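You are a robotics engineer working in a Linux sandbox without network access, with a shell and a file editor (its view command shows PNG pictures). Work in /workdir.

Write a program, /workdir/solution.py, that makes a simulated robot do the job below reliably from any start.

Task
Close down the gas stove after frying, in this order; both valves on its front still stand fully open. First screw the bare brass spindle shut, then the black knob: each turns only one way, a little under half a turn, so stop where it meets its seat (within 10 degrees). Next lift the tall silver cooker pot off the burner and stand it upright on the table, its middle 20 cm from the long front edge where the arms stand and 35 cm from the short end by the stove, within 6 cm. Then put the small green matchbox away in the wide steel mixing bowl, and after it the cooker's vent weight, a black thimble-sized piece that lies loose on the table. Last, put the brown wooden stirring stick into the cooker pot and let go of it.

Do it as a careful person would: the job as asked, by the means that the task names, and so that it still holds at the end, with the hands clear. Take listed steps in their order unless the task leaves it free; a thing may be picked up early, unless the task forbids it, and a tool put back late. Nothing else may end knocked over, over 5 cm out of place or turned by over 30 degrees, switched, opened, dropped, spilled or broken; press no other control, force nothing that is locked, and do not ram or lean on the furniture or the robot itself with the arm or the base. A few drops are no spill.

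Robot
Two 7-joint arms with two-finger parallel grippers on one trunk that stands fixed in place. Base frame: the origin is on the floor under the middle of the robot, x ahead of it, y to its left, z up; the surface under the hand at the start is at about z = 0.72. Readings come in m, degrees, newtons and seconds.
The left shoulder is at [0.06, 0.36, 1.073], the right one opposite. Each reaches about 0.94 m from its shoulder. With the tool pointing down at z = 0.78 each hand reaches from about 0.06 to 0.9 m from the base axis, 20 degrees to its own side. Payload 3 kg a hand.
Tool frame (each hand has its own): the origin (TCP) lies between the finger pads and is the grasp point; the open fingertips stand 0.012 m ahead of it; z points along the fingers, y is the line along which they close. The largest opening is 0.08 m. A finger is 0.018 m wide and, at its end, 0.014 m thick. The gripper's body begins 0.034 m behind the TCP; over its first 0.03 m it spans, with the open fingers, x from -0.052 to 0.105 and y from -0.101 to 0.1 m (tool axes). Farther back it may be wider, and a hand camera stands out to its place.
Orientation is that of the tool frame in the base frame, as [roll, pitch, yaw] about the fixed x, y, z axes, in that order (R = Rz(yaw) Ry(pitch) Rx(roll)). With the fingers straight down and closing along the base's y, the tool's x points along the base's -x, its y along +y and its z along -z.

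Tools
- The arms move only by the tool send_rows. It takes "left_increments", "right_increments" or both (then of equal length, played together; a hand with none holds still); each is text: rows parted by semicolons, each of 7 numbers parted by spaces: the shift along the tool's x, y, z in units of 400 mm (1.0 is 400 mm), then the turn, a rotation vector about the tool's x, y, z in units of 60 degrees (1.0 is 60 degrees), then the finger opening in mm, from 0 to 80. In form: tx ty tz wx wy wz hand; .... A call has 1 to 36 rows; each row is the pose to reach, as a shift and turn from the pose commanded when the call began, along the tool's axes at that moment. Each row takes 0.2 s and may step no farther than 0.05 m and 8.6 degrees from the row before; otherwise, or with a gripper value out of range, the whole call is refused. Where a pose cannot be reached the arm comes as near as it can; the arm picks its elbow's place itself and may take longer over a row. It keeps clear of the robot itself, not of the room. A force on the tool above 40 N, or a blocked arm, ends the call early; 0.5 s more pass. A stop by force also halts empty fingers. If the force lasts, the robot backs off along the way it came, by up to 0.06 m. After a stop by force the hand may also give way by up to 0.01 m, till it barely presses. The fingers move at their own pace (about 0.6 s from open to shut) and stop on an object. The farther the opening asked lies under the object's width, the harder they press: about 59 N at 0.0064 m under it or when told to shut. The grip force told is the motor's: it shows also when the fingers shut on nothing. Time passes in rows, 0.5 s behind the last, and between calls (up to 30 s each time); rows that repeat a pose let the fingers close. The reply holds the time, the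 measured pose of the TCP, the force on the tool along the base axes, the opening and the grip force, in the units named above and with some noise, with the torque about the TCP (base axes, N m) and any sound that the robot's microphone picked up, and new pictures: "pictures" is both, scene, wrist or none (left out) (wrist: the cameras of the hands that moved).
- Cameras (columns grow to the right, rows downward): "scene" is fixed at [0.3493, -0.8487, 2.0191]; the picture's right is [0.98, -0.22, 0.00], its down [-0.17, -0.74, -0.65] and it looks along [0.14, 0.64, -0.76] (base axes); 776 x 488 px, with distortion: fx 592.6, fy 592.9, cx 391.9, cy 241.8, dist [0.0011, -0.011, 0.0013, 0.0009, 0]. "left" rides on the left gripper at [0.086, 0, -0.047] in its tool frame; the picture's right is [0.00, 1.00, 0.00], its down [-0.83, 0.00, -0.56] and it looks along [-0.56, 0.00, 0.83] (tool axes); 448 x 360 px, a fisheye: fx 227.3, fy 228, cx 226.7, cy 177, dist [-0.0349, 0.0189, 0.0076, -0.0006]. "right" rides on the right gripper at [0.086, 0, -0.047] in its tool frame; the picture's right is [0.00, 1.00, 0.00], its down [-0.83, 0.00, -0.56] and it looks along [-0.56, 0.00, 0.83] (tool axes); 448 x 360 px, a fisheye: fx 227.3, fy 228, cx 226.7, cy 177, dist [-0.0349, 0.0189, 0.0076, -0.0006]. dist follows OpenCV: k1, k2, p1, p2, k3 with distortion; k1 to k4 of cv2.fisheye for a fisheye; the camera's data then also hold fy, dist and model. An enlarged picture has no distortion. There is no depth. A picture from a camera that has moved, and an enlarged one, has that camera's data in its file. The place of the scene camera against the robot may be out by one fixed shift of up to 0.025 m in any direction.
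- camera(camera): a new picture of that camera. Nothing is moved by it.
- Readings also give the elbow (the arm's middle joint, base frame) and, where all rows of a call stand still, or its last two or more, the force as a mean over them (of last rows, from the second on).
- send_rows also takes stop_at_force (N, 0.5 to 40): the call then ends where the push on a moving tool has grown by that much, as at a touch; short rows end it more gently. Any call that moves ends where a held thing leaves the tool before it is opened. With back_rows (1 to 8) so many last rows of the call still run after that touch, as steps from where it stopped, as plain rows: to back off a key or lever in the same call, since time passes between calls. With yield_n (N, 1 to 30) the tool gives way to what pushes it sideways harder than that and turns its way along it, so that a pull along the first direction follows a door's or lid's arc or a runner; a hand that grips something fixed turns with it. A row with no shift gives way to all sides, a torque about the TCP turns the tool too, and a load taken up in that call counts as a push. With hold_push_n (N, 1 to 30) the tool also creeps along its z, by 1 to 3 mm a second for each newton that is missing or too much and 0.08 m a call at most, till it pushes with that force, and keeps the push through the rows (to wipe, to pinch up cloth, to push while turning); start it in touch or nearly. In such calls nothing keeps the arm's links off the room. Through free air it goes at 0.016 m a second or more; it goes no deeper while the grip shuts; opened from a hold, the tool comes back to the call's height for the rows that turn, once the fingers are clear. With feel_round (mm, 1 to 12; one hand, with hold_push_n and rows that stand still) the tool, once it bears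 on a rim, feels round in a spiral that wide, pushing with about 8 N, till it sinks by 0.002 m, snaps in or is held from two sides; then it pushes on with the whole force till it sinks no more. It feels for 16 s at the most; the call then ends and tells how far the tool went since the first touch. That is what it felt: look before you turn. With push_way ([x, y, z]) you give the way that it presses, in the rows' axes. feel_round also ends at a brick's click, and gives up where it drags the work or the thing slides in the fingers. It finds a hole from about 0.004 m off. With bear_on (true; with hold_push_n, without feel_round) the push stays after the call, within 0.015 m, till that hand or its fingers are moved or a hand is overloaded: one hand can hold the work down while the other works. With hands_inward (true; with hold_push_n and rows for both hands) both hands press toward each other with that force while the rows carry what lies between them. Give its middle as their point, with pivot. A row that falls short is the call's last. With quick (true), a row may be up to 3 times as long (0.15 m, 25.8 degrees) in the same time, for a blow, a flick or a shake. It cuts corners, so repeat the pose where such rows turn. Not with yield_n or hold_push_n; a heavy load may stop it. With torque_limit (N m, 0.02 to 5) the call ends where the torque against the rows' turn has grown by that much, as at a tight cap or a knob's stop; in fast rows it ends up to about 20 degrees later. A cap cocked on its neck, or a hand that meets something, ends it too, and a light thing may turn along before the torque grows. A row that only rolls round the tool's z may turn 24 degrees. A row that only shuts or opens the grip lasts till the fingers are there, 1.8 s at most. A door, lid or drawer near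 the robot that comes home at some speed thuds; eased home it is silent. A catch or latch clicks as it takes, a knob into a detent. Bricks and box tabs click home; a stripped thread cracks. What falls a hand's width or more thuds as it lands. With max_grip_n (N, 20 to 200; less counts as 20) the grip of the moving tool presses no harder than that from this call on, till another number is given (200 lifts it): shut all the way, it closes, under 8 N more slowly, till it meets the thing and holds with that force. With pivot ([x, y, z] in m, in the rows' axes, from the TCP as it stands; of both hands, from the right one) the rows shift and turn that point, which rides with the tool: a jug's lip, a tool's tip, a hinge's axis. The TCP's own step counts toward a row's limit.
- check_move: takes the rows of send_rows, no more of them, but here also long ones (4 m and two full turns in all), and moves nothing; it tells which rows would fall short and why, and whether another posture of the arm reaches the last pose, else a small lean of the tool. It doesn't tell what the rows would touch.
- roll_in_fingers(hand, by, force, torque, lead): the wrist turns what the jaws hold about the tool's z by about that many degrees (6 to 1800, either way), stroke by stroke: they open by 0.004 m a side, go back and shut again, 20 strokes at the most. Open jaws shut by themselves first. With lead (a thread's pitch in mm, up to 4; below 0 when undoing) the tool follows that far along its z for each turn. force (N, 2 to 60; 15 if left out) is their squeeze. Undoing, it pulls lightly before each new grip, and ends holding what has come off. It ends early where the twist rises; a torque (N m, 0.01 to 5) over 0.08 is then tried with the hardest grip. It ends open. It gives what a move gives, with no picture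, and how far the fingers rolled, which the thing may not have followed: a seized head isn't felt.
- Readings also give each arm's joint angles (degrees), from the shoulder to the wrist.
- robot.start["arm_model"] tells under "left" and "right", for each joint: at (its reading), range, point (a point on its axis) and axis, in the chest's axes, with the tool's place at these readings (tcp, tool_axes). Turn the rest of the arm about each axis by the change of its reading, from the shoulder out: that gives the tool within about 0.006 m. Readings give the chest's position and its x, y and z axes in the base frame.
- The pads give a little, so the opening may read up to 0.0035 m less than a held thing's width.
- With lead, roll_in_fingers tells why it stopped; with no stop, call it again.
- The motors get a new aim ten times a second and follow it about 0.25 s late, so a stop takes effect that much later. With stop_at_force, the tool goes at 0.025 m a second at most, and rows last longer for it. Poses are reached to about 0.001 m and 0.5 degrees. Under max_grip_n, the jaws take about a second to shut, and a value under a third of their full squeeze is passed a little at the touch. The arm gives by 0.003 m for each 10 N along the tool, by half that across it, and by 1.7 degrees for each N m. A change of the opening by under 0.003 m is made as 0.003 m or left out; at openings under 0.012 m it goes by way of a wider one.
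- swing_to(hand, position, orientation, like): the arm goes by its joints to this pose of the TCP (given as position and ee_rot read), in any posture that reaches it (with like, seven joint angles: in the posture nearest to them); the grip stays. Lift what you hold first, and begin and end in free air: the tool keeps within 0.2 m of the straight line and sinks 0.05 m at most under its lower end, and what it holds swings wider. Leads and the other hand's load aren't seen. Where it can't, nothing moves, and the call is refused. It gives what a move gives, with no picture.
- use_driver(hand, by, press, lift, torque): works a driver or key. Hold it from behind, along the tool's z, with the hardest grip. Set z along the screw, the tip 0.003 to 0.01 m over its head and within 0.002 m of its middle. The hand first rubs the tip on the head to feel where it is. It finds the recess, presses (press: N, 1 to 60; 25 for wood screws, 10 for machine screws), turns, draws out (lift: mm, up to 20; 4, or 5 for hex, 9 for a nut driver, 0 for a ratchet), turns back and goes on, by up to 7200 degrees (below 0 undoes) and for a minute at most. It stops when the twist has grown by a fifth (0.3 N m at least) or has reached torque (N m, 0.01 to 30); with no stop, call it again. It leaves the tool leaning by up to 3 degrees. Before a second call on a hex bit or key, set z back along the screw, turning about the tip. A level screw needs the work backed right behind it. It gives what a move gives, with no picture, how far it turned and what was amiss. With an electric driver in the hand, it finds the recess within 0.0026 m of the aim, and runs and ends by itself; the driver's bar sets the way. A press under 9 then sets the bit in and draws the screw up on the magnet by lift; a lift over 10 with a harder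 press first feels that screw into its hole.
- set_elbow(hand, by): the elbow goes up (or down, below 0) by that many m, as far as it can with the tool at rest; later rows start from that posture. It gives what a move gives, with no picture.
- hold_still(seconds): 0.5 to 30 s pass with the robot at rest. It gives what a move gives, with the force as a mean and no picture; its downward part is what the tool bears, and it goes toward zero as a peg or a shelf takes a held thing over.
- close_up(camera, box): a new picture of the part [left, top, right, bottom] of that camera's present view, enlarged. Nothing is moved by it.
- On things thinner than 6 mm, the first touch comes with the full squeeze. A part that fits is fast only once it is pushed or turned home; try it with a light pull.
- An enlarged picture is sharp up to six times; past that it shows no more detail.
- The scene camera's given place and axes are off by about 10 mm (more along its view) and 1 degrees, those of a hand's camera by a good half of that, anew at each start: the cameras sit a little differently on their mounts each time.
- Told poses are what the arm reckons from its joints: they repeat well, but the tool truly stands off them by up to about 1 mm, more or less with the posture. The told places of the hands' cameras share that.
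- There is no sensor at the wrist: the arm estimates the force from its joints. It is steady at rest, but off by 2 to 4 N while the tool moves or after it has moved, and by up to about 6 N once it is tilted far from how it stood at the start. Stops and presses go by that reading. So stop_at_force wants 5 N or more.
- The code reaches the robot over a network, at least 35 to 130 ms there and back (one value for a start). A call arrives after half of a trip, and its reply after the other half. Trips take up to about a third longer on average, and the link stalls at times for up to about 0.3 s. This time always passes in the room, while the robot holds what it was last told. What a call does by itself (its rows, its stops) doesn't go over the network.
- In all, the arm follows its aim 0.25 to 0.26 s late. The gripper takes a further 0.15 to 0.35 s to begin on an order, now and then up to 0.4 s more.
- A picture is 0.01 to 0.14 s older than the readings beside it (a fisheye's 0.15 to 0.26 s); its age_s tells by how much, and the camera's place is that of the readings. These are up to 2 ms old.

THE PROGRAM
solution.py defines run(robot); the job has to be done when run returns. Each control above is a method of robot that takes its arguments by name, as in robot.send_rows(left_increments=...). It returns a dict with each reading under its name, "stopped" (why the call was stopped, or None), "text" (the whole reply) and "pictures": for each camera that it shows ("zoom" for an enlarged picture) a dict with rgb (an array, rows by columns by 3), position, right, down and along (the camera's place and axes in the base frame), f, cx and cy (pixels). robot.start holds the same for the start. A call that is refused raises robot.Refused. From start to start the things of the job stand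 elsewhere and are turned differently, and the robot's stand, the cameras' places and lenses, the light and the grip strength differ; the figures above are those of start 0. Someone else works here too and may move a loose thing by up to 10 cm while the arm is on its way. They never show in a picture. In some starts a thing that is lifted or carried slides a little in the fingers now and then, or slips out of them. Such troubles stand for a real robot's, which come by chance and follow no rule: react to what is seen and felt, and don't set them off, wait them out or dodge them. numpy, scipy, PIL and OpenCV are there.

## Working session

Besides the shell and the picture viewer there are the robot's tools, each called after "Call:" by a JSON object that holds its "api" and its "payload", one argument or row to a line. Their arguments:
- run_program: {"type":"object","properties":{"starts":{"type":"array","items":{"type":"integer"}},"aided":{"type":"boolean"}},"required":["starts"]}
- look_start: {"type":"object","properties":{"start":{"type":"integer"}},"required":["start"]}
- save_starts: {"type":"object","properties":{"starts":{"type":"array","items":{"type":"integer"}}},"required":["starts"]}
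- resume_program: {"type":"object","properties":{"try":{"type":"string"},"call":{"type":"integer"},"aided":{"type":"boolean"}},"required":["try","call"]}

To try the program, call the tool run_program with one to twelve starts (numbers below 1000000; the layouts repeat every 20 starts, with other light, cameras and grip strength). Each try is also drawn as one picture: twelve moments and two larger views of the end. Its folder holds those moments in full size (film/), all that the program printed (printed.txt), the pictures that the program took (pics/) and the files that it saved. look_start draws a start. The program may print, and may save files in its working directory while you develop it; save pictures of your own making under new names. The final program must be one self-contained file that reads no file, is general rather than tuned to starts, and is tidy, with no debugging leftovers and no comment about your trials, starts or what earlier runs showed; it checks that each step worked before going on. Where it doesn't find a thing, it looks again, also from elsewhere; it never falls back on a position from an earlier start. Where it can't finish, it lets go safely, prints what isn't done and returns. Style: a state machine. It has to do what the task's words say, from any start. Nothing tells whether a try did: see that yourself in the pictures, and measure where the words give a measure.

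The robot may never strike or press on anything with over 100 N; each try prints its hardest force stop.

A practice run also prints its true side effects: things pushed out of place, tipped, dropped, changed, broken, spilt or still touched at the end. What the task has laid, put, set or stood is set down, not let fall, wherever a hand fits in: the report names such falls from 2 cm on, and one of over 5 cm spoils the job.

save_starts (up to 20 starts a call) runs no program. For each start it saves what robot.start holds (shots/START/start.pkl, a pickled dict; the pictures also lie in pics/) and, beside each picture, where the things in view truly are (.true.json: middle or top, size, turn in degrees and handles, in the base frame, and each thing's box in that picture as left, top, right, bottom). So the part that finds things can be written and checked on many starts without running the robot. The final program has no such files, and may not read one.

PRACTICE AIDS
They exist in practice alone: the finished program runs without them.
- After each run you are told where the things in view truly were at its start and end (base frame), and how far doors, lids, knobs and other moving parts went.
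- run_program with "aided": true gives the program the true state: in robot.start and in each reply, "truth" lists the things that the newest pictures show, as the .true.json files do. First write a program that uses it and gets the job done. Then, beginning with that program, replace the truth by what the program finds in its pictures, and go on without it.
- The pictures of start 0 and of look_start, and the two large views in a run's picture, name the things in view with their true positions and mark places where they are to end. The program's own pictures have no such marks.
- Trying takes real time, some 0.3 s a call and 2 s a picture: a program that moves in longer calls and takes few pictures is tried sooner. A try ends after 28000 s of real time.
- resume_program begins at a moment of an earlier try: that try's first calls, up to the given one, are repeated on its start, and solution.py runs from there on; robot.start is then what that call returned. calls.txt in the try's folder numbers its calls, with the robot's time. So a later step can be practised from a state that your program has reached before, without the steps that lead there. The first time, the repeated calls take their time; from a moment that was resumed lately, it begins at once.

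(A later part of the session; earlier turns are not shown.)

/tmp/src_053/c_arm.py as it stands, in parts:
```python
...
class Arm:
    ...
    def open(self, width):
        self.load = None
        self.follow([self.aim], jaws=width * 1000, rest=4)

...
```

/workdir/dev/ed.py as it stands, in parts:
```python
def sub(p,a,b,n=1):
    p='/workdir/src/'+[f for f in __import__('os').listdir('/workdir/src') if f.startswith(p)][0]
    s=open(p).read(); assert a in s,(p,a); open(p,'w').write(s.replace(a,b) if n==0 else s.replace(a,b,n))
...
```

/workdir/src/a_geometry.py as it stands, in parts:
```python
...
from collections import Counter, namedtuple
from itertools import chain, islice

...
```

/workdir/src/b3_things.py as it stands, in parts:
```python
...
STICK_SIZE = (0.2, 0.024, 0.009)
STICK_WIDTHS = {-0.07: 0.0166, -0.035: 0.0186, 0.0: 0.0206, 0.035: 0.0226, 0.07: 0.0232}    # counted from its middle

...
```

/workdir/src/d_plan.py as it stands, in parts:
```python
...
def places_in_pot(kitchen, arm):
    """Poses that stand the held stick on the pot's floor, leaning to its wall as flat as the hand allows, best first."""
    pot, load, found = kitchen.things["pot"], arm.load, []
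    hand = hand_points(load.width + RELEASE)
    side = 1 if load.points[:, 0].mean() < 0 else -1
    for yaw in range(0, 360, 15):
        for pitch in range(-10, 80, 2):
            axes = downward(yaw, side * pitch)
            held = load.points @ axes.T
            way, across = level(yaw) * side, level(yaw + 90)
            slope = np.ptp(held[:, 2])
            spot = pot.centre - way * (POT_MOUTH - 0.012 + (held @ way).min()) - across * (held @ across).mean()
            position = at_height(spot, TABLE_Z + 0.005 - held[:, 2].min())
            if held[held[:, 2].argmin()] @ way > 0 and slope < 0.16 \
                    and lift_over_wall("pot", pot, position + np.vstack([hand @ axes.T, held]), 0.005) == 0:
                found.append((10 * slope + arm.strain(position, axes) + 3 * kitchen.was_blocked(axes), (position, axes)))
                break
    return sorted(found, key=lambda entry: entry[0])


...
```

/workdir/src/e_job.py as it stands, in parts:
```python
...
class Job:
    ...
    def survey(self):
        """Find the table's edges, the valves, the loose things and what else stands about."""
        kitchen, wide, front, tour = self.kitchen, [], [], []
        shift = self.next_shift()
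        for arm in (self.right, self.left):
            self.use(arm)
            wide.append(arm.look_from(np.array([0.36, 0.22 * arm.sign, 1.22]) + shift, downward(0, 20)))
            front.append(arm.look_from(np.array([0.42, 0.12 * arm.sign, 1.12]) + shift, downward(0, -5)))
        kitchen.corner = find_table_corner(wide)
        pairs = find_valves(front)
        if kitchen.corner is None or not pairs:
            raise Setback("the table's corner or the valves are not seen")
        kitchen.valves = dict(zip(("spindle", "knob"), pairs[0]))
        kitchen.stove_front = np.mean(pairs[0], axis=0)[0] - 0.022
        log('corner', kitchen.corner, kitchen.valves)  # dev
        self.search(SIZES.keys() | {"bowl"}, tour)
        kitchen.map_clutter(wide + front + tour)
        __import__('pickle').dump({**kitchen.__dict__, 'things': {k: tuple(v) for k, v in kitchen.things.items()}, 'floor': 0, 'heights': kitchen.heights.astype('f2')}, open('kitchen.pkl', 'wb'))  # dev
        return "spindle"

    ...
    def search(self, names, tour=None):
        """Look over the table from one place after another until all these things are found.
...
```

```bash
cd /workdir; cat > /tmp/e.py <<'E'
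exec(open('/workdir/dev/ed.py').read())
sub('b3','{-0.07: 0.0166, -0.035: 0.0186, 0.0: 0.0206, 0.035: 0.0226, 0.07: 0.0232}','{-0.08: 0.016, -0.035: 0.0186, 0.0: 0.0206, 0.035: 0.0226, 0.08: 0.0232}')
sub('d_','''leaning to its wall as flat as the hand allows''','''as flat as the hand allows''')
sub('d_','''spot = pot.centre - way * (POT_MOUTH - 0.012 + (held @ way).min()) - across''','''spot = pot.centre + way * (0.08 - (held @ way).max()) - across''')
sub('e_','''        self.search(SIZES.keys() | {"bowl"}, tour)
''','''        with suppress(NotFound):
            self.search(SIZES.keys() | {"bowl"}, tour)
''')
sub('a_','from itertools','from contextlib import suppress\nfrom itertools')
E
python3 /tmp/e.py; ./build.sh; cat src/b1_calib.py src/b2_valves.py; python3 -m pyflakes solution.py 2>&1 | head; awk 'length>120' solution.py | grep -v '# dev$' | wc -l
```

```text
# ---------------------------------------------------------------- edges

def edge_pixels(view, points, aside, reach, signed=True):
    """Where the picture has its strongest edge near each point of a model.

    The search runs up to reach pixels along the way from points to aside; a
    signed search wants it to get brighter that way. Returns the pixels, the
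    ways searched and the strengths.
    """
    pixels = view.project(points)
    ways = view.project(aside) - pixels
    along = np.gradient(pixels, axis=0)
    along /= np.linalg.norm(along, axis=1, keepdims=True)
    ways -= along * np.sum(ways * along, axis=1, keepdims=True)
    ways /= np.linalg.norm(ways, axis=1, keepdims=True)
    steps = np.arange(-reach, reach + 0.1, 0.25)
    lines = pixels[:, None] + ways[:, None] * steps[:, None]
    profile = sum(view.brightness(lines + along[:, None] * shift) for shift in (-1.5, 0, 1.5)) / 3
    slope = gaussian_filter1d(profile, 4.0, axis=1, order=1, mode="nearest") * 4
    slope = slope if signed else np.abs(slope)
    return pixels + ways * steps[slope.argmax(axis=1), None], ways, slope.max(axis=1)


# The two borders between a finger's black pad and its white shank, in the tool
# frame, with y counted from the pad's face.
PAD_BORDERS = np.array([[[0.0081, 0.0107, -0.0050], [0.0079, 0.0107, 0.0080]],
                        [[0.0070, 0.0076, -0.0058], [-0.0070, 0.0080, -0.0055]]])
TOWARD_WHITE = np.array([[0.0, 0.0015, 0.0], [0.0, 0.0012, -0.0010]])
MOUNT_SPREAD = np.array([0.005] * 3 + [0.008] * 3)


def pad_borders(finger):
    """Points along the borders of one wide open finger, and with each the step onto the white."""
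    for (start, end), step in zip(PAD_BORDERS, TOWARD_WHITE):
        mirror = np.array([1, finger, 1])
        yield (np.linspace(start, end, 16) + Y * WIDEST / 2) * mirror, step * mirror


def fit_mount(views):
    """How a hand camera really sits, or None.

    views holds an enlarged picture of each wide open finger, by its side.
    """
    borders = [(view, points, step) for finger, view in views.items() for points, step in pad_borders(finger)]

    def mounted(mount):
        for view in views.values():
            view.place(CAMERA_AT, CAMERA_AXES, mount)

    def misses(mount, found):
        mounted(mount)
        return np.concatenate([np.sum((view.project(points) - pixels) * ways, axis=1)
                               for (view, points, _), (pixels, ways, _) in zip(borders, found)])

    mounted(np.zeros(6))
    span = np.arange(-0.018, 0.0181, 0.001)
    shifts = np.stack(np.meshgrid(span, span, span), -1).reshape(-1, 3)
    contrast = np.zeros(len(shifts))
    for view, points, step in borders:
        seen = points[::5] - shifts[:, None] @ CAMERA_AXES.T
        white, black = (view.brightness(view.project(seen + side * step)) + 10 for side in (1, -1))
        contrast += np.clip(np.log(white / black), -0.5, 0.8).mean(axis=1)
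    near = cv2.blur(contrast.reshape((len(span),) * 3), (3, 3)).ravel()
    mount = np.concatenate([shifts[(contrast + near).argmax()], np.zeros(3)])
    for reach in (24, 8, 4):
        mounted(mount)
        found = [edge_pixels(view, points, points + step, reach) for view, points, step in borders]
        mount = least_squares(lambda m: np.concatenate([misses(m, found), 0.5 * m / MOUNT_SPREAD]),
                              mount, loss="soft_l1", f_scale=0.5, x_scale=0.001).x
    return mount if np.mean(np.abs(misses(mount, found)) < 1.5) > 0.8 else None


# ---------------------------------------------------------------- the valves

PANEL_OUT = turn(Y, 32) @ -X             # the stove's front leans back; the valves stand square to it
PANEL_UP = np.cross(Y, PANEL_OUT)
VALVE_HEIGHT = 0.068                     # of their feet over the table
SPINDLE_LENGTH, SPINDLE_RADIUS, SLOT_WIDTH = 0.022, 0.0035, 0.0018
FIN_TOP, FIN_REACH, FIN_HALF_WIDTH = 0.028, 0.018, 0.005
POINTER_RADIUS, POINTER_LENGTH, POINTER_WIDTH = 0.011, 0.011, 0.0023

Mark = namedtuple("Mark", "point angle")


def dial(angle):
    """A direction on the panel: 0 is up, and a valve shuts toward smaller angles."""
    return turn(PANEL_OUT, angle) @ PANEL_UP


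def facing_panel(side, up, roll):
    """A tool that points at the panel, camera below, leaning aside and up and rolled."""
    across = turn(PANEL_OUT, roll) @ Y
    lean = Rotation.from_rotvec(side * PANEL_UP + up * Y, degrees=True).as_matrix()
    return lean @ np.stack([np.cross(across, -PANEL_OUT), across, -PANEL_OUT], 1)


def find_mark(view, near, reach, tint, inside, size):
    """The place and the angle (to a half turn) of a pattern that lies parallel to the panel.

    tint maps colours to what stands out in the pattern; inside(along, across)
    gives the depth of a point in the pattern, and size is half its extent.
    """
    grain = 0.00015
    span, own = (np.arange(-round(half / grain), round(half / grain) + 1) * grain for half in (reach + size, size))
    patch = tint(view.sample(near + span[:, None, None] * PANEL_UP + span[:, None] * Y).astype(np.float32))
    up, aside = np.meshgrid(own, own, indexing="ij")

    def match(angle):
        cos, sin = math.cos(math.radians(angle)), math.sin(math.radians(angle))
        depth = inside(up * cos + aside * sin, aside * cos - up * sin)
        pattern = np.clip(depth / (2 * grain) + 0.5, 0, 1).astype(np.float32)
        scores = cv2.matchTemplate(patch, pattern, cv2.TM_CCOEFF_NORMED, mask=(depth > -0.002).astype(np.uint8))
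        scores = np.where(np.abs(scores) <= 1, scores, 0)
        return scores.max(), angle, np.unravel_index(scores.argmax(), scores.shape)

    _, angle, _ = max(match(angle) for angle in range(0, 180, 10))
    score, angle, (row, column) = max(match(angle + change) for change in range(-6, 7))
    if score < 0.7:
        return None
    return Mark(near + (span[row] + own[-1]) * PANEL_UP + (span[column] + own[-1]) * Y, angle)


def find_slot(view, near, reach):
    """The slotted end of the brass spindle."""
    return find_mark(view, near, reach, lambda rgb: rgb[..., 1] - rgb[..., 2],
                     lambda along, across: np.minimum(SPINDLE_RADIUS - np.hypot(along, across),
                                                      np.abs(across) - SLOT_WIDTH / 2), 0.0056)


def find_pointer(view, near, reach):
    """The white line on the knob's fin."""
    return find_mark(view, near, reach, lambda rgb: rgb.mean(axis=-1),
                     lambda along, across: np.minimum(POINTER_LENGTH / 2 - np.abs(along),
                                                      POINTER_WIDTH / 2 - np.abs(across)), 0.008)


python3.13: No module named pyflakes
10
```

Call:
{"api": "run_program", "payload": {
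  "starts": [228,226,237,220,222,223,224,227,229,231,238,233]
}}

```text
start 228: the program ran to its end; ended at 530 s after 332 calls; force stops 0; side effects: none; picture: runs/056_start228/film.png
truly, at the start (base frame, m): black gas knob middle [0.761, 0.008, 0.795], turned to 160.0 degrees (shut 0.0, open 160.0); pressure cooker pot middle [0.933, 0.353, 0.913], turned -90.0 degrees; cooking table top [0.635, -0.216, 0.72], turned -90.0 degrees; matchbox middle [0.672, 0.328, 0.727], turned -42.0 degrees; steel mixing bowl middle [0.349, -0.121, 0.751], turned -8.0 degrees; cooker vent weight middle [0.288, -0.287, 0.729], turned -108.0 degrees; wooden stirring stick middle [0.523, 0.441, 0.724], turned 19.0 degrees; power key middle [0.794, -0.047, 0.898], slid to -0.0 (shut 0.0, open 0.002); plus key middle [0.803, -0.007, 0.9], slid to -0.0 (shut 0.0, open 0.002); blue jar lid middle [0.698, -0.089, 0.838], turned -90.0 degrees
truly, at the end (base frame, m): brass gas spindle middle [0.761, 0.371, 0.795], turned to 0.0 degrees (shut 0.0, open 160.0); black gas knob middle [0.761, 0.007, 0.795], turned to 0.0 degrees (shut 0.0, open 160.0); pressure cooker pot middle [0.474, 0.175, 0.788], turned -90.0 degrees; cooking table top [0.635, -0.216, 0.72], turned -90.0 degrees; matchbox middle [0.351, -0.107, 0.731], turned -120.0 degrees; steel mixing bowl middle [0.349, -0.121, 0.751], turned -8.0 degrees; cooker vent weight middle [0.333, -0.143, 0.733], turned -78.0 degrees; wooden stirring stick middle [0.47, 0.174, 0.767], turned -67.0 degrees
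truly, parts that move: black gas knob turns from 0 (shut) to 160 (open) degrees: 160 at the start, -0 to 160 on the way, 0 at the end; power key slides from 0 (shut) to 2 (open) mm: -0 at the start, -0 to -0 on the way, -0 at the end; plus key slides from 0 (shut) to 2 (open) mm: -0 at the start, -0 to -0 on the way, -0 at the end; brass gas spindle turns from 0 (shut) to 160 (open) degrees: 160 at the start, -0 to 160 on the way, 0 at the end; minus key slides from 0 (shut) to 2 (open) mm: -0 at the start, -0 to -0 on the way, -0 at the end; matchbox tray slides from 0 (shut) to 36 (open) mm: 0 at the start, 0 to 0 on the way, 0 at the end

start 226: the program ran to its end; ended at 450 s after 274 calls; force stops 1, the hardest at 41 N; side effects: none; picture: runs/056_start226/film.png
truly, at the start (base frame, m): black gas knob middle [0.661, -0.092, 0.795], turned to 160.0 degrees (shut 0.0, open 160.0); pressure cooker pot middle [0.833, 0.253, 0.913], turned -90.0 degrees; cooking table top [0.535, -0.316, 0.72], turned -90.0 degrees; matchbox middle [0.572, 0.228, 0.727], turned -42.0 degrees; steel mixing bowl middle [0.26, -0.195, 0.751], turned 1.0 degrees; cooker vent weight middle [0.398, -0.281, 0.729], turned 27.0 degrees; wooden stirring stick middle [0.479, 0.405, 0.724], turned 175.0 degrees; power key middle [0.694, -0.147, 0.898], slid to -0.0 (shut 0.0, open 0.002); plus key middle [0.703, -0.107, 0.9], slid to -0.0 (shut 0.0, open 0.002); blue jar lid middle [0.598, -0.189, 0.838], turned -90.0 degrees; minus key middle [0.709, -0.017, 0.9], slid to -0.0 (shut 0.0, open 0.002); egg middle [0.823, -0.102, 0.927], turned 169.0 degrees; egg middle [0.83, -0.048, 0.927], turned 22.0 degrees
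truly, at the end (base frame, m): brass gas spindle middle [0.661, 0.272, 0.795], turned to 0.0 degrees (shut 0.0, open 160.0); black gas knob middle [0.661, -0.092, 0.795], turned to 0.0 degrees (shut 0.0, open 160.0); pressure cooker pot middle [0.376, 0.074, 0.788], turned -90.0 degrees; cooking table top [0.535, -0.316, 0.72], turned -90.0 degrees; matchbox middle [0.268, -0.187, 0.731], turned -135.0 degrees; steel mixing bowl middle [0.26, -0.195, 0.751], turned 1.0 degrees; cooker vent weight middle [0.236, -0.21, 0.733], turned 69.0 degrees; wooden stirring stick middle [0.373, 0.074, 0.771], turned 108.0 degrees
truly, parts that move: black gas knob turns from 0 (shut) to 160 (open) degrees: 160 at the start, -0 to 160 on the way, 0 at the end; power key slides from 0 (shut) to 2 (open) mm: -0 at the start, -0 to -0 on the way, -0 at the end; plus key slides from 0 (shut) to 2 (open) mm: -0 at the start, -0 to -0 on the way, -0 at the end; minus key slides from 0 (shut) to 2 (open) mm: -0 at the start, -0 to -0 on the way, -0 at the end; brass gas spindle turns from 0 (shut) to 160 (open) degrees: 160 at the start, -0 to 160 on the way, 0 at the end; matchbox tray slides from 0 (shut) to 36 (open) mm: 0 at the start, 0 to 0 on the way, 0 at the end

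start 237: the program ran to its end; ended at 532 s after 318 calls; force stops 0; side effects: wooden stirring stick was let fall 2 cm into its place; picture: runs/056_start237/film.png
truly, at the start (base frame, m): black gas knob middle [0.711, -0.042, 0.795], turned to 160.0 degrees (shut 0.0, open 160.0); pressure cooker pot middle [0.883, 0.303, 0.913], turned -90.0 degrees; cooking table top [0.585, -0.266, 0.72], turned -90.0 degrees; matchbox middle [0.622, 0.278, 0.727], turned -42.0 degrees; steel mixing bowl middle [0.43, -0.11, 0.751], turned -90.0 degrees; cooker vent weight middle [0.441, -0.215, 0.729], turned 46.0 degrees; wooden stirring stick middle [0.369, 0.226, 0.724], turned 148.0 degrees
truly, at the end (base frame, m): brass gas spindle middle [0.711, 0.321, 0.795], turned to 0.0 degrees (shut 0.0, open 160.0); black gas knob middle [0.711, -0.043, 0.795], turned to 0.0 degrees (shut 0.0, open 160.0); pressure cooker pot middle [0.425, 0.122, 0.788], turned -90.0 degrees; cooking table top [0.585, -0.266, 0.72], turned -90.0 degrees; matchbox middle [0.422, -0.116, 0.731], turned -120.0 degrees; steel mixing bowl middle [0.43, -0.11, 0.751], turned -90.0 degrees; cooker vent weight middle [0.441, -0.087, 0.733], turned -11.0 degrees; wooden stirring stick middle [0.425, 0.122, 0.766], turned 90.0 degrees
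truly, parts that move: black gas knob turns from 0 (shut) to 160 (open) degrees: 160 at the start, -0 to 160 on the way, 0 at the end; brass gas spindle turns from 0 (shut) to 160 (open) degrees: 160 at the start, 0 to 160 on the way, 0 at the end; power key slides from 0 (shut) to 2 (open) mm: -0 at the start, -0 to -0 on the way, -0 at the end; plus key slides from 0 (shut) to 2 (open) mm: -0 at the start, -0 to -0 on the way, -0 at the end; minus key slides from 0 (shut) to 2 (open) mm: -0 at the start, -0 to -0 on the way, -0 at the end; matchbox tray slides from 0 (shut) to 36 (open) mm: 0 at the start, 0 to 0 on the way, 0 at the end

start 220: the program ran to its end; ended at 518 s after 301 calls; force stops 0; side effects: none; picture: runs/056_start220/film.png
truly, at the start (base frame, m): brass gas spindle middle [0.661, 0.272, 0.795], turned to 160.0 degrees (shut 0.0, open 160.0); black gas knob middle [0.661, -0.092, 0.795], turned to 160.0 degrees (shut 0.0, open 160.0); pressure cooker pot middle [0.833, 0.253, 0.913], turned -90.0 degrees; cooking table top [0.535, -0.316, 0.72], turned -90.0 degrees; matchbox middle [0.572, 0.228, 0.727], turned -42.0 degrees; steel mixing bowl middle [0.272, -0.136, 0.751], turned 73.0 degrees; cooker vent weight middle [0.279, -0.287, 0.729], turned 100.0 degrees; wooden stirring stick middle [0.303, 0.286, 0.724], turned 175.0 degrees; egg middle [0.823, -0.102, 0.927], turned 169.0 degrees; blue jar lid middle [0.598, -0.189, 0.838], turned -90.0 degrees; egg middle [0.83, -0.048, 0.927], turned 22.0 degrees
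truly, at the end (base frame, m): brass gas spindle middle [0.661, 0.272, 0.795], turned to 0.0 degrees (shut 0.0, open 160.0); black gas knob middle [0.661, -0.092, 0.795], turned to 0.0 degrees (shut 0.0, open 160.0); pressure cooker pot middle [0.379, 0.077, 0.788], turned -89.0 degrees; cooking table top [0.535, -0.316, 0.72], turned -90.0 degrees; matchbox middle [0.286, -0.127, 0.731], turned -149.0 degrees; steel mixing bowl middle [0.272, -0.136, 0.751], turned 73.0 degrees; cooker vent weight middle [0.245, -0.149, 0.733], turned -169.0 degrees; wooden stirring stick middle [0.379, 0.078, 0.768], turned 108.0 degrees
truly, parts that move: brass gas spindle turns from 0 (shut) to 160 (open) degrees: 160 at the start, -0 to 160 on the way, 0 at the end; black gas knob turns from 0 (shut) to 160 (open) degrees: 160 at the start, -0 to 160 on the way, 0 at the end; power key slides from 0 (shut) to 2 (open) mm: -0 at the start, -0 to -0 on the way, -0 at the end; plus key slides from 0 (shut) to 2 (open) mm: -0 at the start, -0 to -0 on the way, -0 at the end; minus key slides from 0 (shut) to 2 (open) mm: -0 at the start, -0 to -0 on the way, -0 at the end; matchbox tray slides from 0 (shut) to 36 (open) mm: 0 at the start, 0 to 0 on the way, 0 at the end
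make_room: the fingers do not get down to the stick

start 222: the program ran to its end; ended at 558 s after 321 calls; force stops 1, the hardest at 40 N; side effects: matchbox was let fall 2 cm into its place; picture: runs/056_start222/film.png
truly, at the start (base frame, m): brass gas spindle middle [0.661, 0.322, 0.795], turned to 160.0 degrees (shut 0.0, open 160.0); black gas knob middle [0.661, -0.042, 0.795], turned to 160.0 degrees (shut 0.0, open 160.0); pressure cooker pot middle [0.833, 0.303, 0.913], turned -90.0 degrees; cooking table top [0.535, -0.266, 0.72], turned -90.0 degrees; matchbox middle [0.572, 0.278, 0.727], turned -42.0 degrees; steel mixing bowl middle [0.266, -0.156, 0.751], turned -77.0 degrees; cooker vent weight middle [0.352, -0.298, 0.729], turned 17.0 degrees; wooden stirring stick middle [0.353, 0.25, 0.724], turned -8.0 degrees; power key middle [0.694, -0.097, 0.898], slid to -0.0 (shut 0.0, open 0.002); plus key middle [0.703, -0.057, 0.9], slid to -0.0 (shut 0.0, open 0.002)
truly, at the end (base frame, m): brass gas spindle middle [0.661, 0.322, 0.795], turned to 0.0 degrees (shut 0.0, open 160.0); black gas knob middle [0.661, -0.042, 0.795], turned to 0.0 degrees (shut 0.0, open 160.0); pressure cooker pot middle [0.375, 0.117, 0.788], turned -98.0 degrees; cooking table top [0.535, -0.266, 0.72], turned -90.0 degrees; matchbox middle [0.27, -0.145, 0.731], turned -136.0 degrees; steel mixing bowl middle [0.266, -0.156, 0.751], turned -77.0 degrees; cooker vent weight middle [0.241, -0.174, 0.733], turned 102.0 degrees; wooden stirring stick middle [0.374, 0.116, 0.768], turned -91.0 degrees
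truly, parts that move: brass gas spindle turns from 0 (shut) to 160 (open) degrees: 160 at the start, -0 to 160 on the way, 0 at the end; black gas knob turns from 0 (shut) to 160 (open) degrees: 160 at the start, -0 to 160 on the way, 0 at the end; power key slides from 0 (shut) to 2 (open) mm: -0 at the start, -0 to -0 on the way, -0 at the end; plus key slides from 0 (shut) to 2 (open) mm: -0 at the start, -0 to -0 on the way, -0 at the end; minus key slides from 0 (shut) to 2 (open) mm: -0 at the start, -0 to -0 on the way, -0 at the end; matchbox tray slides from 0 (shut) to 36 (open) mm: 0 at the start, 0 to 0 on the way, 0 at the end
stick: the right arm was stopped (stopped in row 5 (right hand): the held thing left the tool; the commanded pose is now the measured one)

start 223: the program ran to its end; ended at 532 s after 335 calls; force stops 0; side effects: none; picture: runs/056_start223/film.png
truly, at the start (base frame, m): black gas knob middle [0.661, -0.092, 0.795], turned to 160.0 degrees (shut 0.0, open 160.0); pressure cooker pot middle [0.833, 0.253, 0.913], turned -90.0 degrees; cooking table top [0.535, -0.316, 0.72], turned -90.0 degrees; matchbox middle [0.572, 0.228, 0.727], turned -42.0 degrees; steel mixing bowl middle [0.342, -0.322, 0.751], turned -109.0 degrees; cooker vent weight middle [0.477, -0.345, 0.729], turned -28.0 degrees; wooden stirring stick middle [0.388, 0.252, 0.724], turned 8.0 degrees; power key middle [0.694, -0.147, 0.898], slid to -0.0 (shut 0.0, open 0.002); plus key middle [0.703, -0.107, 0.9], slid to -0.0 (shut 0.0, open 0.002); minus key middle [0.709, -0.017, 0.9], slid to -0.0 (shut 0.0, open 0.002); blue jar lid middle [0.598, -0.189, 0.838], turned -90.0 degrees; egg middle [0.823, -0.102, 0.927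], turned 169.0 degrees; egg middle [0.83, -0.048, 0.927], turned 22.0 degrees; egg middle [0.875, -0.106, 0.927], turned -178.0 degrees
truly, at the end (base frame, m): brass gas spindle middle [0.661, 0.272, 0.795], turned to 0.0 degrees (shut 0.0, open 160.0); black gas knob middle [0.661, -0.092, 0.795], turned to 0.0 degrees (shut 0.0, open 160.0); pressure cooker pot middle [0.38, 0.073, 0.788], turned -90.0 degrees; cooking table top [0.535, -0.316, 0.72], turned -90.0 degrees; matchbox middle [0.345, -0.307, 0.731], turned -107.0 degrees; steel mixing bowl middle [0.342, -0.322, 0.751], turned -109.0 degrees; cooker vent weight middle [0.331, -0.351, 0.733], turned 47.0 degrees; wooden stirring stick middle [0.386, 0.071, 0.77], turned -92.0 degrees
truly, parts that move: black gas knob turns from 0 (shut) to 160 (open) degrees: 160 at the start, -0 to 160 on the way, 0 at the end; power key slides from 0 (shut) to 2 (open) mm: -0 at the start, -0 to -0 on the way, -0 at the end; plus key slides from 0 (shut) to 2 (open) mm: -0 at the start, -0 to -0 on the way, -0 at the end; minus key slides from 0 (shut) to 2 (open) mm: -0 at the start, -0 to -0 on the way, -0 at the end; brass gas spindle turns from 0 (shut) to 160 (open) degrees: 160 at the start, 0 to 160 on the way, 0 at the end; matchbox tray slides from 0 (shut) to 36 (open) mm: 0 at the start, 0 to 0 on the way, 0 at the end
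make_room: no hand gets at the weight

start 224: the program ran to its end; ended at 488 s after 281 calls; force stops 0; side effects: none; picture: runs/056_start224/film.png
truly, at the start (base frame, m): black gas knob middle [0.711, -0.092, 0.795], turned to 160.0 degrees (shut 0.0, open 160.0); pressure cooker pot middle [0.883, 0.253, 0.913], turned -90.0 degrees; cooking table top [0.585, -0.316, 0.72], turned -90.0 degrees; matchbox middle [0.622, 0.228, 0.727], turned -42.0 degrees; steel mixing bowl middle [0.374, -0.16, 0.751], turned 131.0 degrees; cooker vent weight middle [0.479, -0.481, 0.729], turned -130.0 degrees; wooden stirring stick middle [0.377, 0.35, 0.724], turned 49.0 degrees; power key middle [0.744, -0.147, 0.898], slid to -0.0 (shut 0.0, open 0.002); plus key middle [0.753, -0.107, 0.9], slid to -0.0 (shut 0.0, open 0.002); blue jar lid middle [0.648, -0.189, 0.838], turned -90.0 degrees; egg middle [0.873, -0.102, 0.927], turned 169.0 degrees; egg middle [0.88, -0.048, 0.927], turned 22.0 degrees; egg middle [0.925, -0.106, 0.927], turned -178.0 degrees
truly, at the end (base frame, m): brass gas spindle middle [0.711, 0.272, 0.795], turned to 0.0 degrees (shut 0.0, open 160.0); black gas knob middle [0.711, -0.092, 0.795], turned to 0.0 degrees (shut 0.0, open 160.0); pressure cooker pot middle [0.43, 0.076, 0.788], turned -89.0 degrees; cooking table top [0.585, -0.316, 0.72], turned -90.0 degrees; matchbox middle [0.382, -0.151, 0.731], turned -135.0 degrees; steel mixing bowl middle [0.374, -0.16, 0.751], turned 131.0 degrees; cooker vent weight middle [0.351, -0.177, 0.733], turned -55.0 degrees; wooden stirring stick middle [0.426, 0.078, 0.773], turned 107.0 degrees
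truly, parts that move: black gas knob turns from 0 (shut) to 160 (open) degrees: 160 at the start, -0 to 160 on the way, 0 at the end; power key slides from 0 (shut) to 2 (open) mm: -0 at the start, -0 to -0 on the way, -0 at the end; plus key slides from 0 (shut) to 2 (open) mm: -0 at the start, -0 to -0 on the way, -0 at the end; brass gas spindle turns from 0 (shut) to 160 (open) degrees: 160 at the start, -0 to 160 on the way, 0 at the end; minus key slides from 0 (shut) to 2 (open) mm: -0 at the start, -0 to -0 on the way, -0 at the end; matchbox tray slides from 0 (shut) to 36 (open) mm: 0 at the start, 0 to 0 on the way, 0 at the end

start 227: the program ran to its end; ended at 496 s after 303 calls; force stops 0; side effects: none; picture: runs/056_start227/film.png
truly, at the start (base frame, m): brass gas spindle middle [0.761, 0.272, 0.795], turned to 160.0 degrees (shut 0.0, open 160.0); black gas knob middle [0.761, -0.092, 0.795], turned to 160.0 degrees (shut 0.0, open 160.0); pressure cooker pot middle [0.933, 0.253, 0.913], turned -90.0 degrees; cooking table top [0.635, -0.316, 0.72], turned -90.0 degrees; matchbox middle [0.672, 0.228, 0.727], turned -42.0 degrees; steel mixing bowl middle [0.479, -0.133, 0.751], turned -166.0 degrees; cooker vent weight middle [0.336, -0.401, 0.729], turned 74.0 degrees; wooden stirring stick middle [0.375, 0.404, 0.724], turned 169.0 degrees; power key middle [0.794, -0.147, 0.898], slid to -0.0 (shut 0.0, open 0.002); plus key middle [0.803, -0.107, 0.9], slid to -0.0 (shut 0.0, open 0.002); blue jar lid middle [0.698, -0.189, 0.838], turned -90.0 degrees; minus key middle [0.809, -0.017, 0.9], slid to -0.0 (shut 0.0, open 0.002); egg middle [0.923, -0.102, 0.927], turned 169.0 degrees; egg middle [0.93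, -0.048, 0.927], turned 22.0 degrees; turmeric jar middle [0.698, -0.189, 0.781], turned -90.0 degrees; egg middle [0.975, -0.106, 0.927], turned -178.0 degrees
truly, at the end (base frame, m): brass gas spindle middle [0.761, 0.272, 0.795], turned to 0.0 degrees (shut 0.0, open 160.0); black gas knob middle [0.761, -0.092, 0.795], turned to 0.0 degrees (shut 0.0, open 160.0); pressure cooker pot middle [0.474, 0.072, 0.788], turned -93.0 degrees; cooking table top [0.635, -0.316, 0.72], turned -90.0 degrees; matchbox middle [0.486, -0.132, 0.731], turned -48.0 degrees; steel mixing bowl middle [0.479, -0.133, 0.751], turned -166.0 degrees; cooker vent weight middle [0.459, -0.148, 0.733], turned 168.0 degrees; wooden stirring stick middle [0.473, 0.072, 0.766], turned 89.0 degrees
truly, parts that move: brass gas spindle turns from 0 (shut) to 160 (open) degrees: 160 at the start, -0 to 160 on the way, 0 at the end; black gas knob turns from 0 (shut) to 160 (open) degrees: 160 at the start, -0 to 160 on the way, 0 at the end; power key slides from 0 (shut) to 2 (open) mm: -0 at the start, -0 to -0 on the way, -0 at the end; plus key slides from 0 (shut) to 2 (open) mm: -0 at the start, -0 to -0 on the way, -0 at the end; minus key slides from 0 (shut) to 2 (open) mm: -0 at the start, -0 to -0 on the way, -0 at the end; matchbox tray slides from 0 (shut) to 36 (open) mm: 0 at the start, 0 to 0 on the way, 0 at the end

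start 229: the program ran to its end; ended at 505 s after 300 calls; force stops 0; side effects: none; picture: runs/056_start229/film.png
truly, at the start (base frame, m): black gas knob middle [0.711, -0.042, 0.795], turned to 160.0 degrees (shut 0.0, open 160.0); pressure cooker pot middle [0.883, 0.303, 0.913], turned -90.0 degrees; cooking table top [0.585, -0.266, 0.72], turned -90.0 degrees; matchbox middle [0.622, 0.278, 0.727], turned -42.0 degrees; steel mixing bowl middle [0.339, -0.097, 0.751], turned -177.0 degrees; cooker vent weight middle [0.436, -0.419, 0.729], turned 45.0 degrees; wooden stirring stick middle [0.343, 0.299, 0.724], turned -158.0 degrees; power key middle [0.744, -0.097, 0.898], slid to -0.0 (shut 0.0, open 0.002); plus key middle [0.753, -0.057, 0.9], slid to -0.0 (shut 0.0, open 0.002); blue jar lid middle [0.648, -0.139, 0.838], turned -90.0 degrees; egg middle [0.874, -0.052, 0.927], turned 169.0 degrees; egg middle [0.88, 0.002, 0.927], turned 22.0 degrees; egg middle [0.925, -0.056, 0.927], turned -178.0 degrees; induction cooktop middle [0.883, -0.023, 0.872], turned -94.0 degrees; turmeric jar middle [0.648, -0.139, 0.781], turned -90.0 degrees; egg middle [0.946, 0.001, 0.927], turned 115.0 degrees
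truly, at the end (base frame, m): brass gas spindle middle [0.711, 0.321, 0.795], turned to 0.0 degrees (shut 0.0, open 160.0); black gas knob middle [0.711, -0.043, 0.795], turned to 0.0 degrees (shut 0.0, open 160.0); pressure cooker pot middle [0.426, 0.129, 0.788], turned -88.0 degrees; cooking table top [0.585, -0.266, 0.72], turned -90.0 degrees; matchbox middle [0.334, -0.083, 0.731], turned -76.0 degrees; steel mixing bowl middle [0.339, -0.097, 0.751], turned -177.0 degrees; cooker vent weight middle [0.346, -0.122, 0.733], turned 119.0 degrees; wooden stirring stick middle [0.425, 0.129, 0.769], turned -73.0 degrees
truly, parts that move: black gas knob turns from 0 (shut) to 160 (open) degrees: 160 at the start, -0 to 160 on the way, 0 at the end; power key slides from 0 (shut) to 2 (open) mm: -0 at the start, -0 to -0 on the way, -0 at the end; plus key slides from 0 (shut) to 2 (open) mm: -0 at the start, -0 to -0 on the way, -0 at the end; brass gas spindle turns from 0 (shut) to 160 (open) degrees: 160 at the start, -0 to 160 on the way, 0 at the end; matchbox tray slides from 0 (shut) to 36 (open) mm: 0 at the start, 0 to 0 on the way, 0 at the end; minus key slides from 0 (shut) to 2 (open) mm: -0 at the start, -0 to -0 on the way, -0 at the end

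start 231: the program ran to its end; ended at 455 s after 283 calls; force stops 0; side effects: none; picture: runs/056_start231/film.png
truly, at the start (base frame, m): brass gas spindle middle [0.711, 0.272, 0.795], turned to 160.0 degrees (shut 0.0, open 160.0); black gas knob middle [0.711, -0.092, 0.795], turned to 160.0 degrees (shut 0.0, open 160.0); pressure cooker pot middle [0.883, 0.253, 0.913], turned -90.0 degrees; cooking table top [0.585, -0.316, 0.72], turned -90.0 degrees; matchbox middle [0.622, 0.228, 0.727], turned -42.0 degrees; steel mixing bowl middle [0.337, -0.162, 0.751], turned -178.0 degrees; cooker vent weight middle [0.296, -0.315, 0.729], turned 159.0 degrees; wooden stirring stick middle [0.374, 0.159, 0.724], turned -102.0 degrees; power key middle [0.744, -0.147, 0.898], slid to -0.0 (shut 0.0, open 0.002); plus key middle [0.753, -0.107, 0.9], slid to -0.0 (shut 0.0, open 0.002); blue jar lid middle [0.648, -0.189, 0.838], turned -90.0 degrees; minus key middle [0.759, -0.017, 0.9], slid to -0.0 (shut 0.0, open 0.002); egg middle [0.873, -0.102, 0.927], turned 169.0 degrees; turmeric jar middle [0.648, -0.189, 0.781], turned -90.0 degrees; egg middle [0.88, -0.048, 0.927], turned 22.0 degrees
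truly, at the end (base frame, m): brass gas spindle middle [0.711, 0.272, 0.795], turned to 0.0 degrees (shut 0.0, open 160.0); black gas knob middle [0.711, -0.092, 0.795], turned to 0.0 degrees (shut 0.0, open 160.0); pressure cooker pot middle [0.427, 0.076, 0.788], turned -90.0 degrees; cooking table top [0.585, -0.316, 0.72], turned -90.0 degrees; matchbox middle [0.343, -0.152, 0.731], turned -135.0 degrees; steel mixing bowl middle [0.337, -0.162, 0.751], turned -178.0 degrees; cooker vent weight middle [0.306, -0.182, 0.733], turned 174.0 degrees; wooden stirring stick middle [0.428, 0.076, 0.768], turned -71.0 degrees
truly, parts that move: brass gas spindle turns from 0 (shut) to 160 (open) degrees: 160 at the start, -0 to 160 on the way, 0 at the end; black gas knob turns from 0 (shut) to 160 (open) degrees: 160 at the start, -0 to 160 on the way, 0 at the end; power key slides from 0 (shut) to 2 (open) mm: -0 at the start, -0 to -0 on the way, -0 at the end; plus key slides from 0 (shut) to 2 (open) mm: -0 at the start, -0 to -0 on the way, -0 at the end; minus key slides from 0 (shut) to 2 (open) mm: -0 at the start, -0 to -0 on the way, -0 at the end; matchbox tray slides from 0 (shut) to 36 (open) mm: 0 at the start, 0 to 0 on the way, 0 at the end

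start 238: the program ran to its end; ended at 1550 s after 1669 calls; force stops 0; side effects: none; picture: runs/056_start238/film.png
truly, at the start (base frame, m): brass gas spindle middle [0.661, 0.272, 0.795], turned to 160.0 degrees (shut 0.0, open 160.0); black gas knob middle [0.661, -0.092, 0.795], turned to 160.0 degrees (shut 0.0, open 160.0); pressure cooker pot middle [0.833, 0.253, 0.913], turned -90.0 degrees; cooking table top [0.535, -0.316, 0.72], turned -90.0 degrees; matchbox middle [0.572, 0.228, 0.727], turned -42.0 degrees; steel mixing bowl middle [0.28, -0.371, 0.751], turned 90.0 degrees; cooker vent weight middle [0.469, -0.473, 0.729], turned 102.0 degrees; wooden stirring stick middle [0.452, 0.157, 0.724], turned -94.0 degrees; power key middle [0.694, -0.147, 0.898], slid to -0.0 (shut 0.0, open 0.002); plus key middle [0.703, -0.107, 0.9], slid to -0.0 (shut 0.0, open 0.002); blue jar lid middle [0.598, -0.189, 0.838], turned -90.0 degrees; egg middle [0.823, -0.102, 0.927], turned 169.0 degrees; minus key middle [0.709, -0.017, 0.9], slid to -0.0 (shut 0.0, open 0.002); egg middle [0.83, -0.048, 0.927], turned 22.0 degrees; egg middle [0.875, -0.106, 0.927], turned -178.0 degrees; induction cooktop middle [0.832, -0.073, 0.872], turned -94.0 degrees
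truly, at the end (base frame, m): brass gas spindle middle [0.661, 0.272, 0.795], turned to 0.0 degrees (shut 0.0, open 160.0); black gas knob middle [0.661, -0.092, 0.795], turned to 0.0 degrees (shut 0.0, open 160.0); pressure cooker pot middle [0.377, 0.065, 0.788], turned -97.0 degrees; cooking table top [0.535, -0.316, 0.72], turned -90.0 degrees; matchbox middle [0.287, -0.376, 0.731], turned -30.0 degrees; steel mixing bowl middle [0.28, -0.371, 0.751], turned 90.0 degrees; cooker vent weight middle [0.245, -0.349, 0.733], turned 60.0 degrees; wooden stirring stick middle [0.308, -0.147, 0.724], turned -30.0 degrees
truly, parts that move: brass gas spindle turns from 0 (shut) to 160 (open) degrees: 160 at the start, -0 to 160 on the way, 0 at the end; black gas knob turns from 0 (shut) to 160 (open) degrees: 160 at the start, -0 to 160 on the way, 0 at the end; power key slides from 0 (shut) to 2 (open) mm: -0 at the start, -0 to -0 on the way, -0 at the end; plus key slides from 0 (shut) to 2 (open) mm: -0 at the start, -0 to -0 on the way, -0 at the end; minus key slides from 0 (shut) to 2 (open) mm: -0 at the start, -0 to -0 on the way, -0 at the end; matchbox tray slides from 0 (shut) to 36 (open) mm: 0 at the start, 0 to 0 on the way, 0 at the end
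make_room: the fingers have not closed on the stick where they should
not done: put the vent weight in the bowl
not done: put the stick in the pot

start 233: the program ran to its end; ended at 489 s after 284 calls; force stops 0; side effects: none; picture: runs/056_start233/film.png
truly, at the start (base frame, m): black gas knob middle [0.711, -0.042, 0.795], turned to 160.0 degrees (shut 0.0, open 160.0); pressure cooker pot middle [0.883, 0.303, 0.913], turned -90.0 degrees; cooking table top [0.585, -0.266, 0.72], turned -90.0 degrees; matchbox middle [0.622, 0.278, 0.727], turned -42.0 degrees; steel mixing bowl middle [0.384, -0.082, 0.751], turned 6.0 degrees; cooker vent weight middle [0.307, -0.284, 0.729], turned -48.0 degrees; wooden stirring stick middle [0.346, 0.259, 0.724], turned -91.0 degrees; power key middle [0.744, -0.097, 0.898], slid to -0.0 (shut 0.0, open 0.002); plus key middle [0.753, -0.057, 0.9], slid to -0.0 (shut 0.0, open 0.002); minus key middle [0.759, 0.033, 0.9], slid to -0.0 (shut 0.0, open 0.002); blue jar lid middle [0.648, -0.139, 0.838], turned -90.0 degrees
truly, at the end (base frame, m): black gas knob middle [0.711, -0.042, 0.795], turned to 0.0 degrees (shut 0.0, open 160.0); pressure cooker pot middle [0.427, 0.122, 0.788], turned -91.0 degrees; cooking table top [0.585, -0.266, 0.72], turned -90.0 degrees; matchbox middle [0.386, -0.084, 0.731], turned -62.0 degrees; steel mixing bowl middle [0.384, -0.082, 0.751], turned 6.0 degrees; cooker vent weight middle [0.416, -0.055, 0.733], turned -62.0 degrees; wooden stirring stick middle [0.427, 0.122, 0.766], turned -91.0 degrees
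truly, parts that move: black gas knob turns from 0 (shut) to 160 (open) degrees: 160 at the start, -0 to 160 on the way, 0 at the end; power key slides from 0 (shut) to 2 (open) mm: -0 at the start, -0 to -0 on the way, -0 at the end; plus key slides from 0 (shut) to 2 (open) mm: -0 at the start, -0 to -0 on the way, -0 at the end; minus key slides from 0 (shut) to 2 (open) mm: -0 at the start, -0 to -0 on the way, -0 at the end; brass gas spindle turns from 0 (shut) to 160 (open) degrees: 160 at the start, -0 to 160 on the way, 0 at the end; matchbox tray slides from 0 (shut) to 36 (open) mm: 0 at the start, 0 to 0 on the way, 0 at the end
```

```bash
cd /workdir; f(){ grep -v -e '  cm ' -e '^park' -e 'pot down' -e '  push' -e '  press' "$1" | cut -c1-170; }; f runs/056_start238/log.txt | sed -n '/STATE weight/,$p' | grep -v cand | head -70;  f runs/056_start238/log.txt | sed -n '/STATE weight/,$p' | grep -B1 "spot .* weight (" | grep cand | head
```

```text
STATE weight
SWUNG [-17.6, -14.8, -32.7, 116.0, -8.0, 76.6, -47.4] [0.3505 0.7602 1.1804]
grasp weight right [ 0.4646 -0.4752  0.7364] [(4.28, 'r', True), (4.35, 'r', False), (4.54, 'r', False)] -15 -21
spot right weight (array([ 0.4656, -0.473 ,  0.738 ]), 0) [1.56]
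spot right weight (array([ 0.4662, -0.4736,  0.738 ]), 0) [1.15]
stays 0.0008
down 0.0007 [-1.5 -2.4  1.4]
shut 0.0177 0.019 [-1.6 -2.3  1.3]
film 0
STATE weight
  handy weight [0.39  0.292 0.72 ] 45 [2.27]
aside weight [0.3897 0.2918 0.736 ] 120
spot right weight (array([0.3894, 0.2938, 0.738 ]), 0) [1.19]
STATE weight
grasp weight left [0.3894 0.2938 0.734 ] [(2.29, 'l', True), (2.29, 'l', False), (2.29, 'l', False)] -60 0
spot left weight (array([0.3892, 0.2966, 0.738 ]), 0) [1.5]
spot left weight (array([0.3888, 0.2972, 0.738 ]), 0) [1.35]
stays 0.0007
down 0.0025 [-0.9 -2.8  0.4]
shut 0.0177 0.019 [-0.8 -2.7  0.4]
film 0
STATE weight
  handy weight [ 0.47  -0.188  0.72 ] 120 [2.01]
aside weight [ 0.4679 -0.1889  0.7336] -30
short left [ 0.4679 -0.1889  0.7636] [-3.3 -0.1 -0.7] 0.2 [44.7, 49.2, 9.9, 93.0, -11.7, 38.8, 30.4]
spot left weight (array([ 0.4696, -0.1898,  0.738 ]), 0) [1.5]
STATE weight
grasp weight right [ 0.4696 -0.1898  0.734 ] [(2.0, 'r', True), (2.01, 'r', False), (2.02, 'r', False)] 45 0
spot right weight (array([ 0.4666, -0.1914,  0.738 ]), 0) [1.69]
grasp weight right [ 0.4666 -0.1914  0.734 ] [(2.0, 'r', True), (2.01, 'r', False), (2.02, 'r', False)] 45 0
spot right weight (array([ 0.4664, -0.1914,  0.738 ]), 0) [1.66]
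spot right weight (array([ 0.4662, -0.1918,  0.738 ]), 0) [1.36]
stays 0.0004
down 0.0008 [-0.6  0.   1.1]
shut 0.0183 0.019 [-0.5 -0.2  1. ]
film 0
STATE weight
place weight [ 0.2574 -0.3563  0.7656] [4.22] 0 30
spot right bowl (array([ 0.2778, -0.3697,  0.782 ]), 0) [0.8, 0.21, 0.16]
spot right bowl None [0.16]
stays None
  handy weight [0.39   0.292  0.7334] 131 [2.27]
aside weight [0.3873 0.2921 0.7384] -180
spot right weight (array([0.3986, 0.2936, 0.738 ]), 0) [0.81]
STATE weight
grasp weight left [0.3986 0.2936 0.734 ] [(2.17, 'l', True), (2.17, 'l', False), (2.17, 'l', False)] -60 0
spot left weight (array([0.3972, 0.2928, 0.738 ]), 0) [1.44]
spot left weight (array([0.3966, 0.293 , 0.738 ]), 0) [1.39]
stays 0.0006
down 0.0015 [-0.2  1.2 -1.4]
shut 0.0183 0.019 [-0.1  1.3 -1.4]
film 0
STATE weight
  handy weight [ 0.43  -0.148  0.72 ] 120 [2.07]
aside weight [ 0.4296 -0.1491  0.7348] -120
spot left weight (array([ 0.4316, -0.149 ,  0.738 ]), 0) [1.32]
STATE weight
grasp weight right [ 0.4316 -0.149   0.734 ] [(2.05, 'r', True), (2.07, 'r', False), (2.36, 'r', False)] 60 0
spot right weight (array([ 0.4292, -0.151 ,  0.738 ]), 0) [1.72]
grasp weight right [ 0.4292 -0.151   0.734 ] [(2.01, 'r', True), (2.04, 'r', False), (2.36, 'r', False)] 60 0
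spot right weight (array([ 0.4294, -0.1514,  0.738 ]), 0) [1.69]
spot right weight (array([ 0.4292, -0.1512,  0.738 ]), 0) [1.33]
stays 0.0003
down 0.0012 [-1.  -0.2 -0.4]
shut 0.0183 0.019 [-1.  -0.2 -0.5]
film 0
STATE weight
  handy weight [ 0.43  -0.108  0.72 ] 120 [3.07]
aside weight [ 0.4307 -0.107   0.7337] 90
spot right weight (array([ 0.4318, -0.1072,  0.738 ]), 0) [1.47]
   cand [ 0.5246 -0.513 ] 0.44 []
   cand [0.502 0.427] 1.21 []
   cand [ 0.604 -0.107] 0.61 [0.26]
   cand [ 0.61  -0.107] 0.61 [0.23]
```

```bash
cd /workdir; f(){ grep -v -e '  cm ' -e '^park' -e 'pot down' -e '  push' -e '  press' "$1" | cut -c1-170; }; f runs/056_start223/log.txt | sed -n '/STATE make_room/,/STATE pot/p' | head -50; echo;  f runs/056_start220/log.txt | sed -n '/STATE make_room/,/STATE pot/p' | grep -v cand | head -30; grep -h -B1 "^shut" runs/056*/log.txt | grep -A1 touch | grep shut | awk '{print $3, $2}' | sort | uniq -c
```

```text
STATE make_room
spot right bowl (array([ 0.3408, -0.3268,  0.782 ]), 0) [0.75, 0.23, 0.21]
spot right stick (array([0.3938, 0.245 , 0.726 ]), -172) 
spot right weight (array([ 0.6178, -0.1104,  0.738 ]), 0) [0.58]
  handy stick [0.3938 0.245  0.726 ] -172 [2.38]
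grasp stick left [0.4731 0.2559 0.734 ] [(0.55, 'l', True), (0.64, 'r', False), (0.92, 'r', False)] 8 0
spot left stick (array([0.3885, 0.2515, 0.726 ]), -173) 
grasp stick left [0.4678 0.2618 0.734 ] [(0.55, 'l', True), (0.72, 'r', False), (0.99, 'r', False)] 7 0
spot left stick (array([0.3882, 0.2514, 0.726 ]), -173) 
stays [0.001232461303722643]
down 0.0003 [1.7 1.7 0. ]
touch 0.003 0.0 3.1 0.7324
shut 0.0158 0.016 [1.3 2.1 0.7]
film 0
  handy stick [0.392 0.294 0.72 ] 0 [0.66]
aside stick [0.4721 0.2942 0.7363] 0
spot left stick None 
spot left stick (array([0.391 , 0.2921, 0.726 ]), -180) 
  handy weight [ 0.6178 -0.1104  0.738 ] 0 []
spot left bowl None [0.39, 0.36, 0.34]
   cand [ 0.5332 -0.118 ] 0.31 []
   cand [ 0.5948 -0.1054] 0.17 []
   cand [ 0.5864 -0.027 ] 0.12 []
   cand [ 0.5458 -0.0928] 0.1 []
   cand [0.6032 0.2432] 0.09 []
   cand [0.1776 0.3944] 0.09 []
   cand [ 0.599 -0.146] 0.06 []
   cand [0.5948 0.4084] 0.06 []
spot left weight None []
spot right bowl (array([ 0.3429, -0.3205,  0.782 ]), 0) [0.8, 0.37, 0.2]
spot right weight (array([ 0.4808, -0.3484,  0.738 ]), 0) [1.1]
SETBACK make_room no hand gets at the weight
STATE make_room
spot right bowl (array([ 0.3492, -0.3247,  0.782 ]), 0) [0.75, 0.23, 0.22]
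spot right stick None 
   cand [ 0.606  -0.1106] 0.49 []
spot right weight (array([ 0.4806, -0.3486,  0.738 ]), 0) [0.62]
spot left stick (array([0.393 , 0.2923, 0.726 ]), -180) 
  handy stick [0.393  0.2923 0.726 ] -180 [0.68]
STATE pot

STATE make_room
spot right bowl (array([ 0.2653, -0.142 ,  0.782 ]), 0) [0.69, 0.25, 0.21]
spot right stick None 
spot right weight (array([ 0.2766, -0.287 ,  0.738 ]), 0) [0.57]
spot left stick (array([0.307 , 0.2833, 0.726 ]), -5) 
  handy stick [0.307  0.2833 0.726 ] -5 [2.12]
grasp stick right [0.3867 0.2765 0.734 ] [(0.22, 'r', True), (0.79, 'l', False), (0.92, 'l', False)] 175 0
spot right stick (array([0.3045, 0.2853, 0.726 ]), -5) 
grasp stick right [0.3841 0.278  0.734 ] [(0.22, 'r', True), (0.83, 'l', False), (0.97, 'l', False)] 175 0
spot right stick (array([0.305 , 0.2857, 0.726 ]), -5) 
stays [0.0005607142687197095]
stop right stopped in row 16 (right hand): the force on the tool changed by as much as was asked; the commanded pose now lies on the row's line, as far along as the tool 
down 0.0073 [ 0.2 -0.2  0.4]
SETBACK make_room the fingers do not get down to the stick
STATE make_room
spot right bowl (array([ 0.2716, -0.1315,  0.782 ]), 0) [0.71, 0.35, 0.25]
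spot right stick (array([0.3716, 0.2549, 0.726 ]), -5) 
spot right weight (array([ 0.2764, -0.2866,  0.738 ]), 0) [0.75]
  handy stick [0.3716 0.2549 0.726 ] -5 [3.25]
grasp stick left [0.4513 0.2478 0.734 ] [(0.53, 'l', True), (1.12, 'r', False), (1.19, 'r', False)] -5 0
spot left stick (array([0.3755, 0.2552, 0.726 ]), -5) 
grasp stick left [0.4552 0.2479 0.734 ] [(0.52, 'l', True), (1.15, 'r', False), (1.15, 'r', False)] -5 0
spot left stick (array([0.3755, 0.2556, 0.726 ]), -5) 
stays [0.0012931292187545545]
down 0.0008 [-1.9 -0.5 -1. ]
touch 0.003 -1.0 2.2 0.7323
shut 0.0232 0.0232 [-1.8 -0.4  0.7]
film 0
  handy stick [0.39   0.296  0.7204] 150 [1.23]
aside stick [0.4599 0.2569 0.7364] -30
      1 0.016 0.0
      3 0.016 0.0158
      6 0.016 0.016
      1 0.016 0.0161
      2 0.016 0.0162
      2 0.0232 0.0231
      5 0.0232 0.0232
      1 0.0232 0.0233
```

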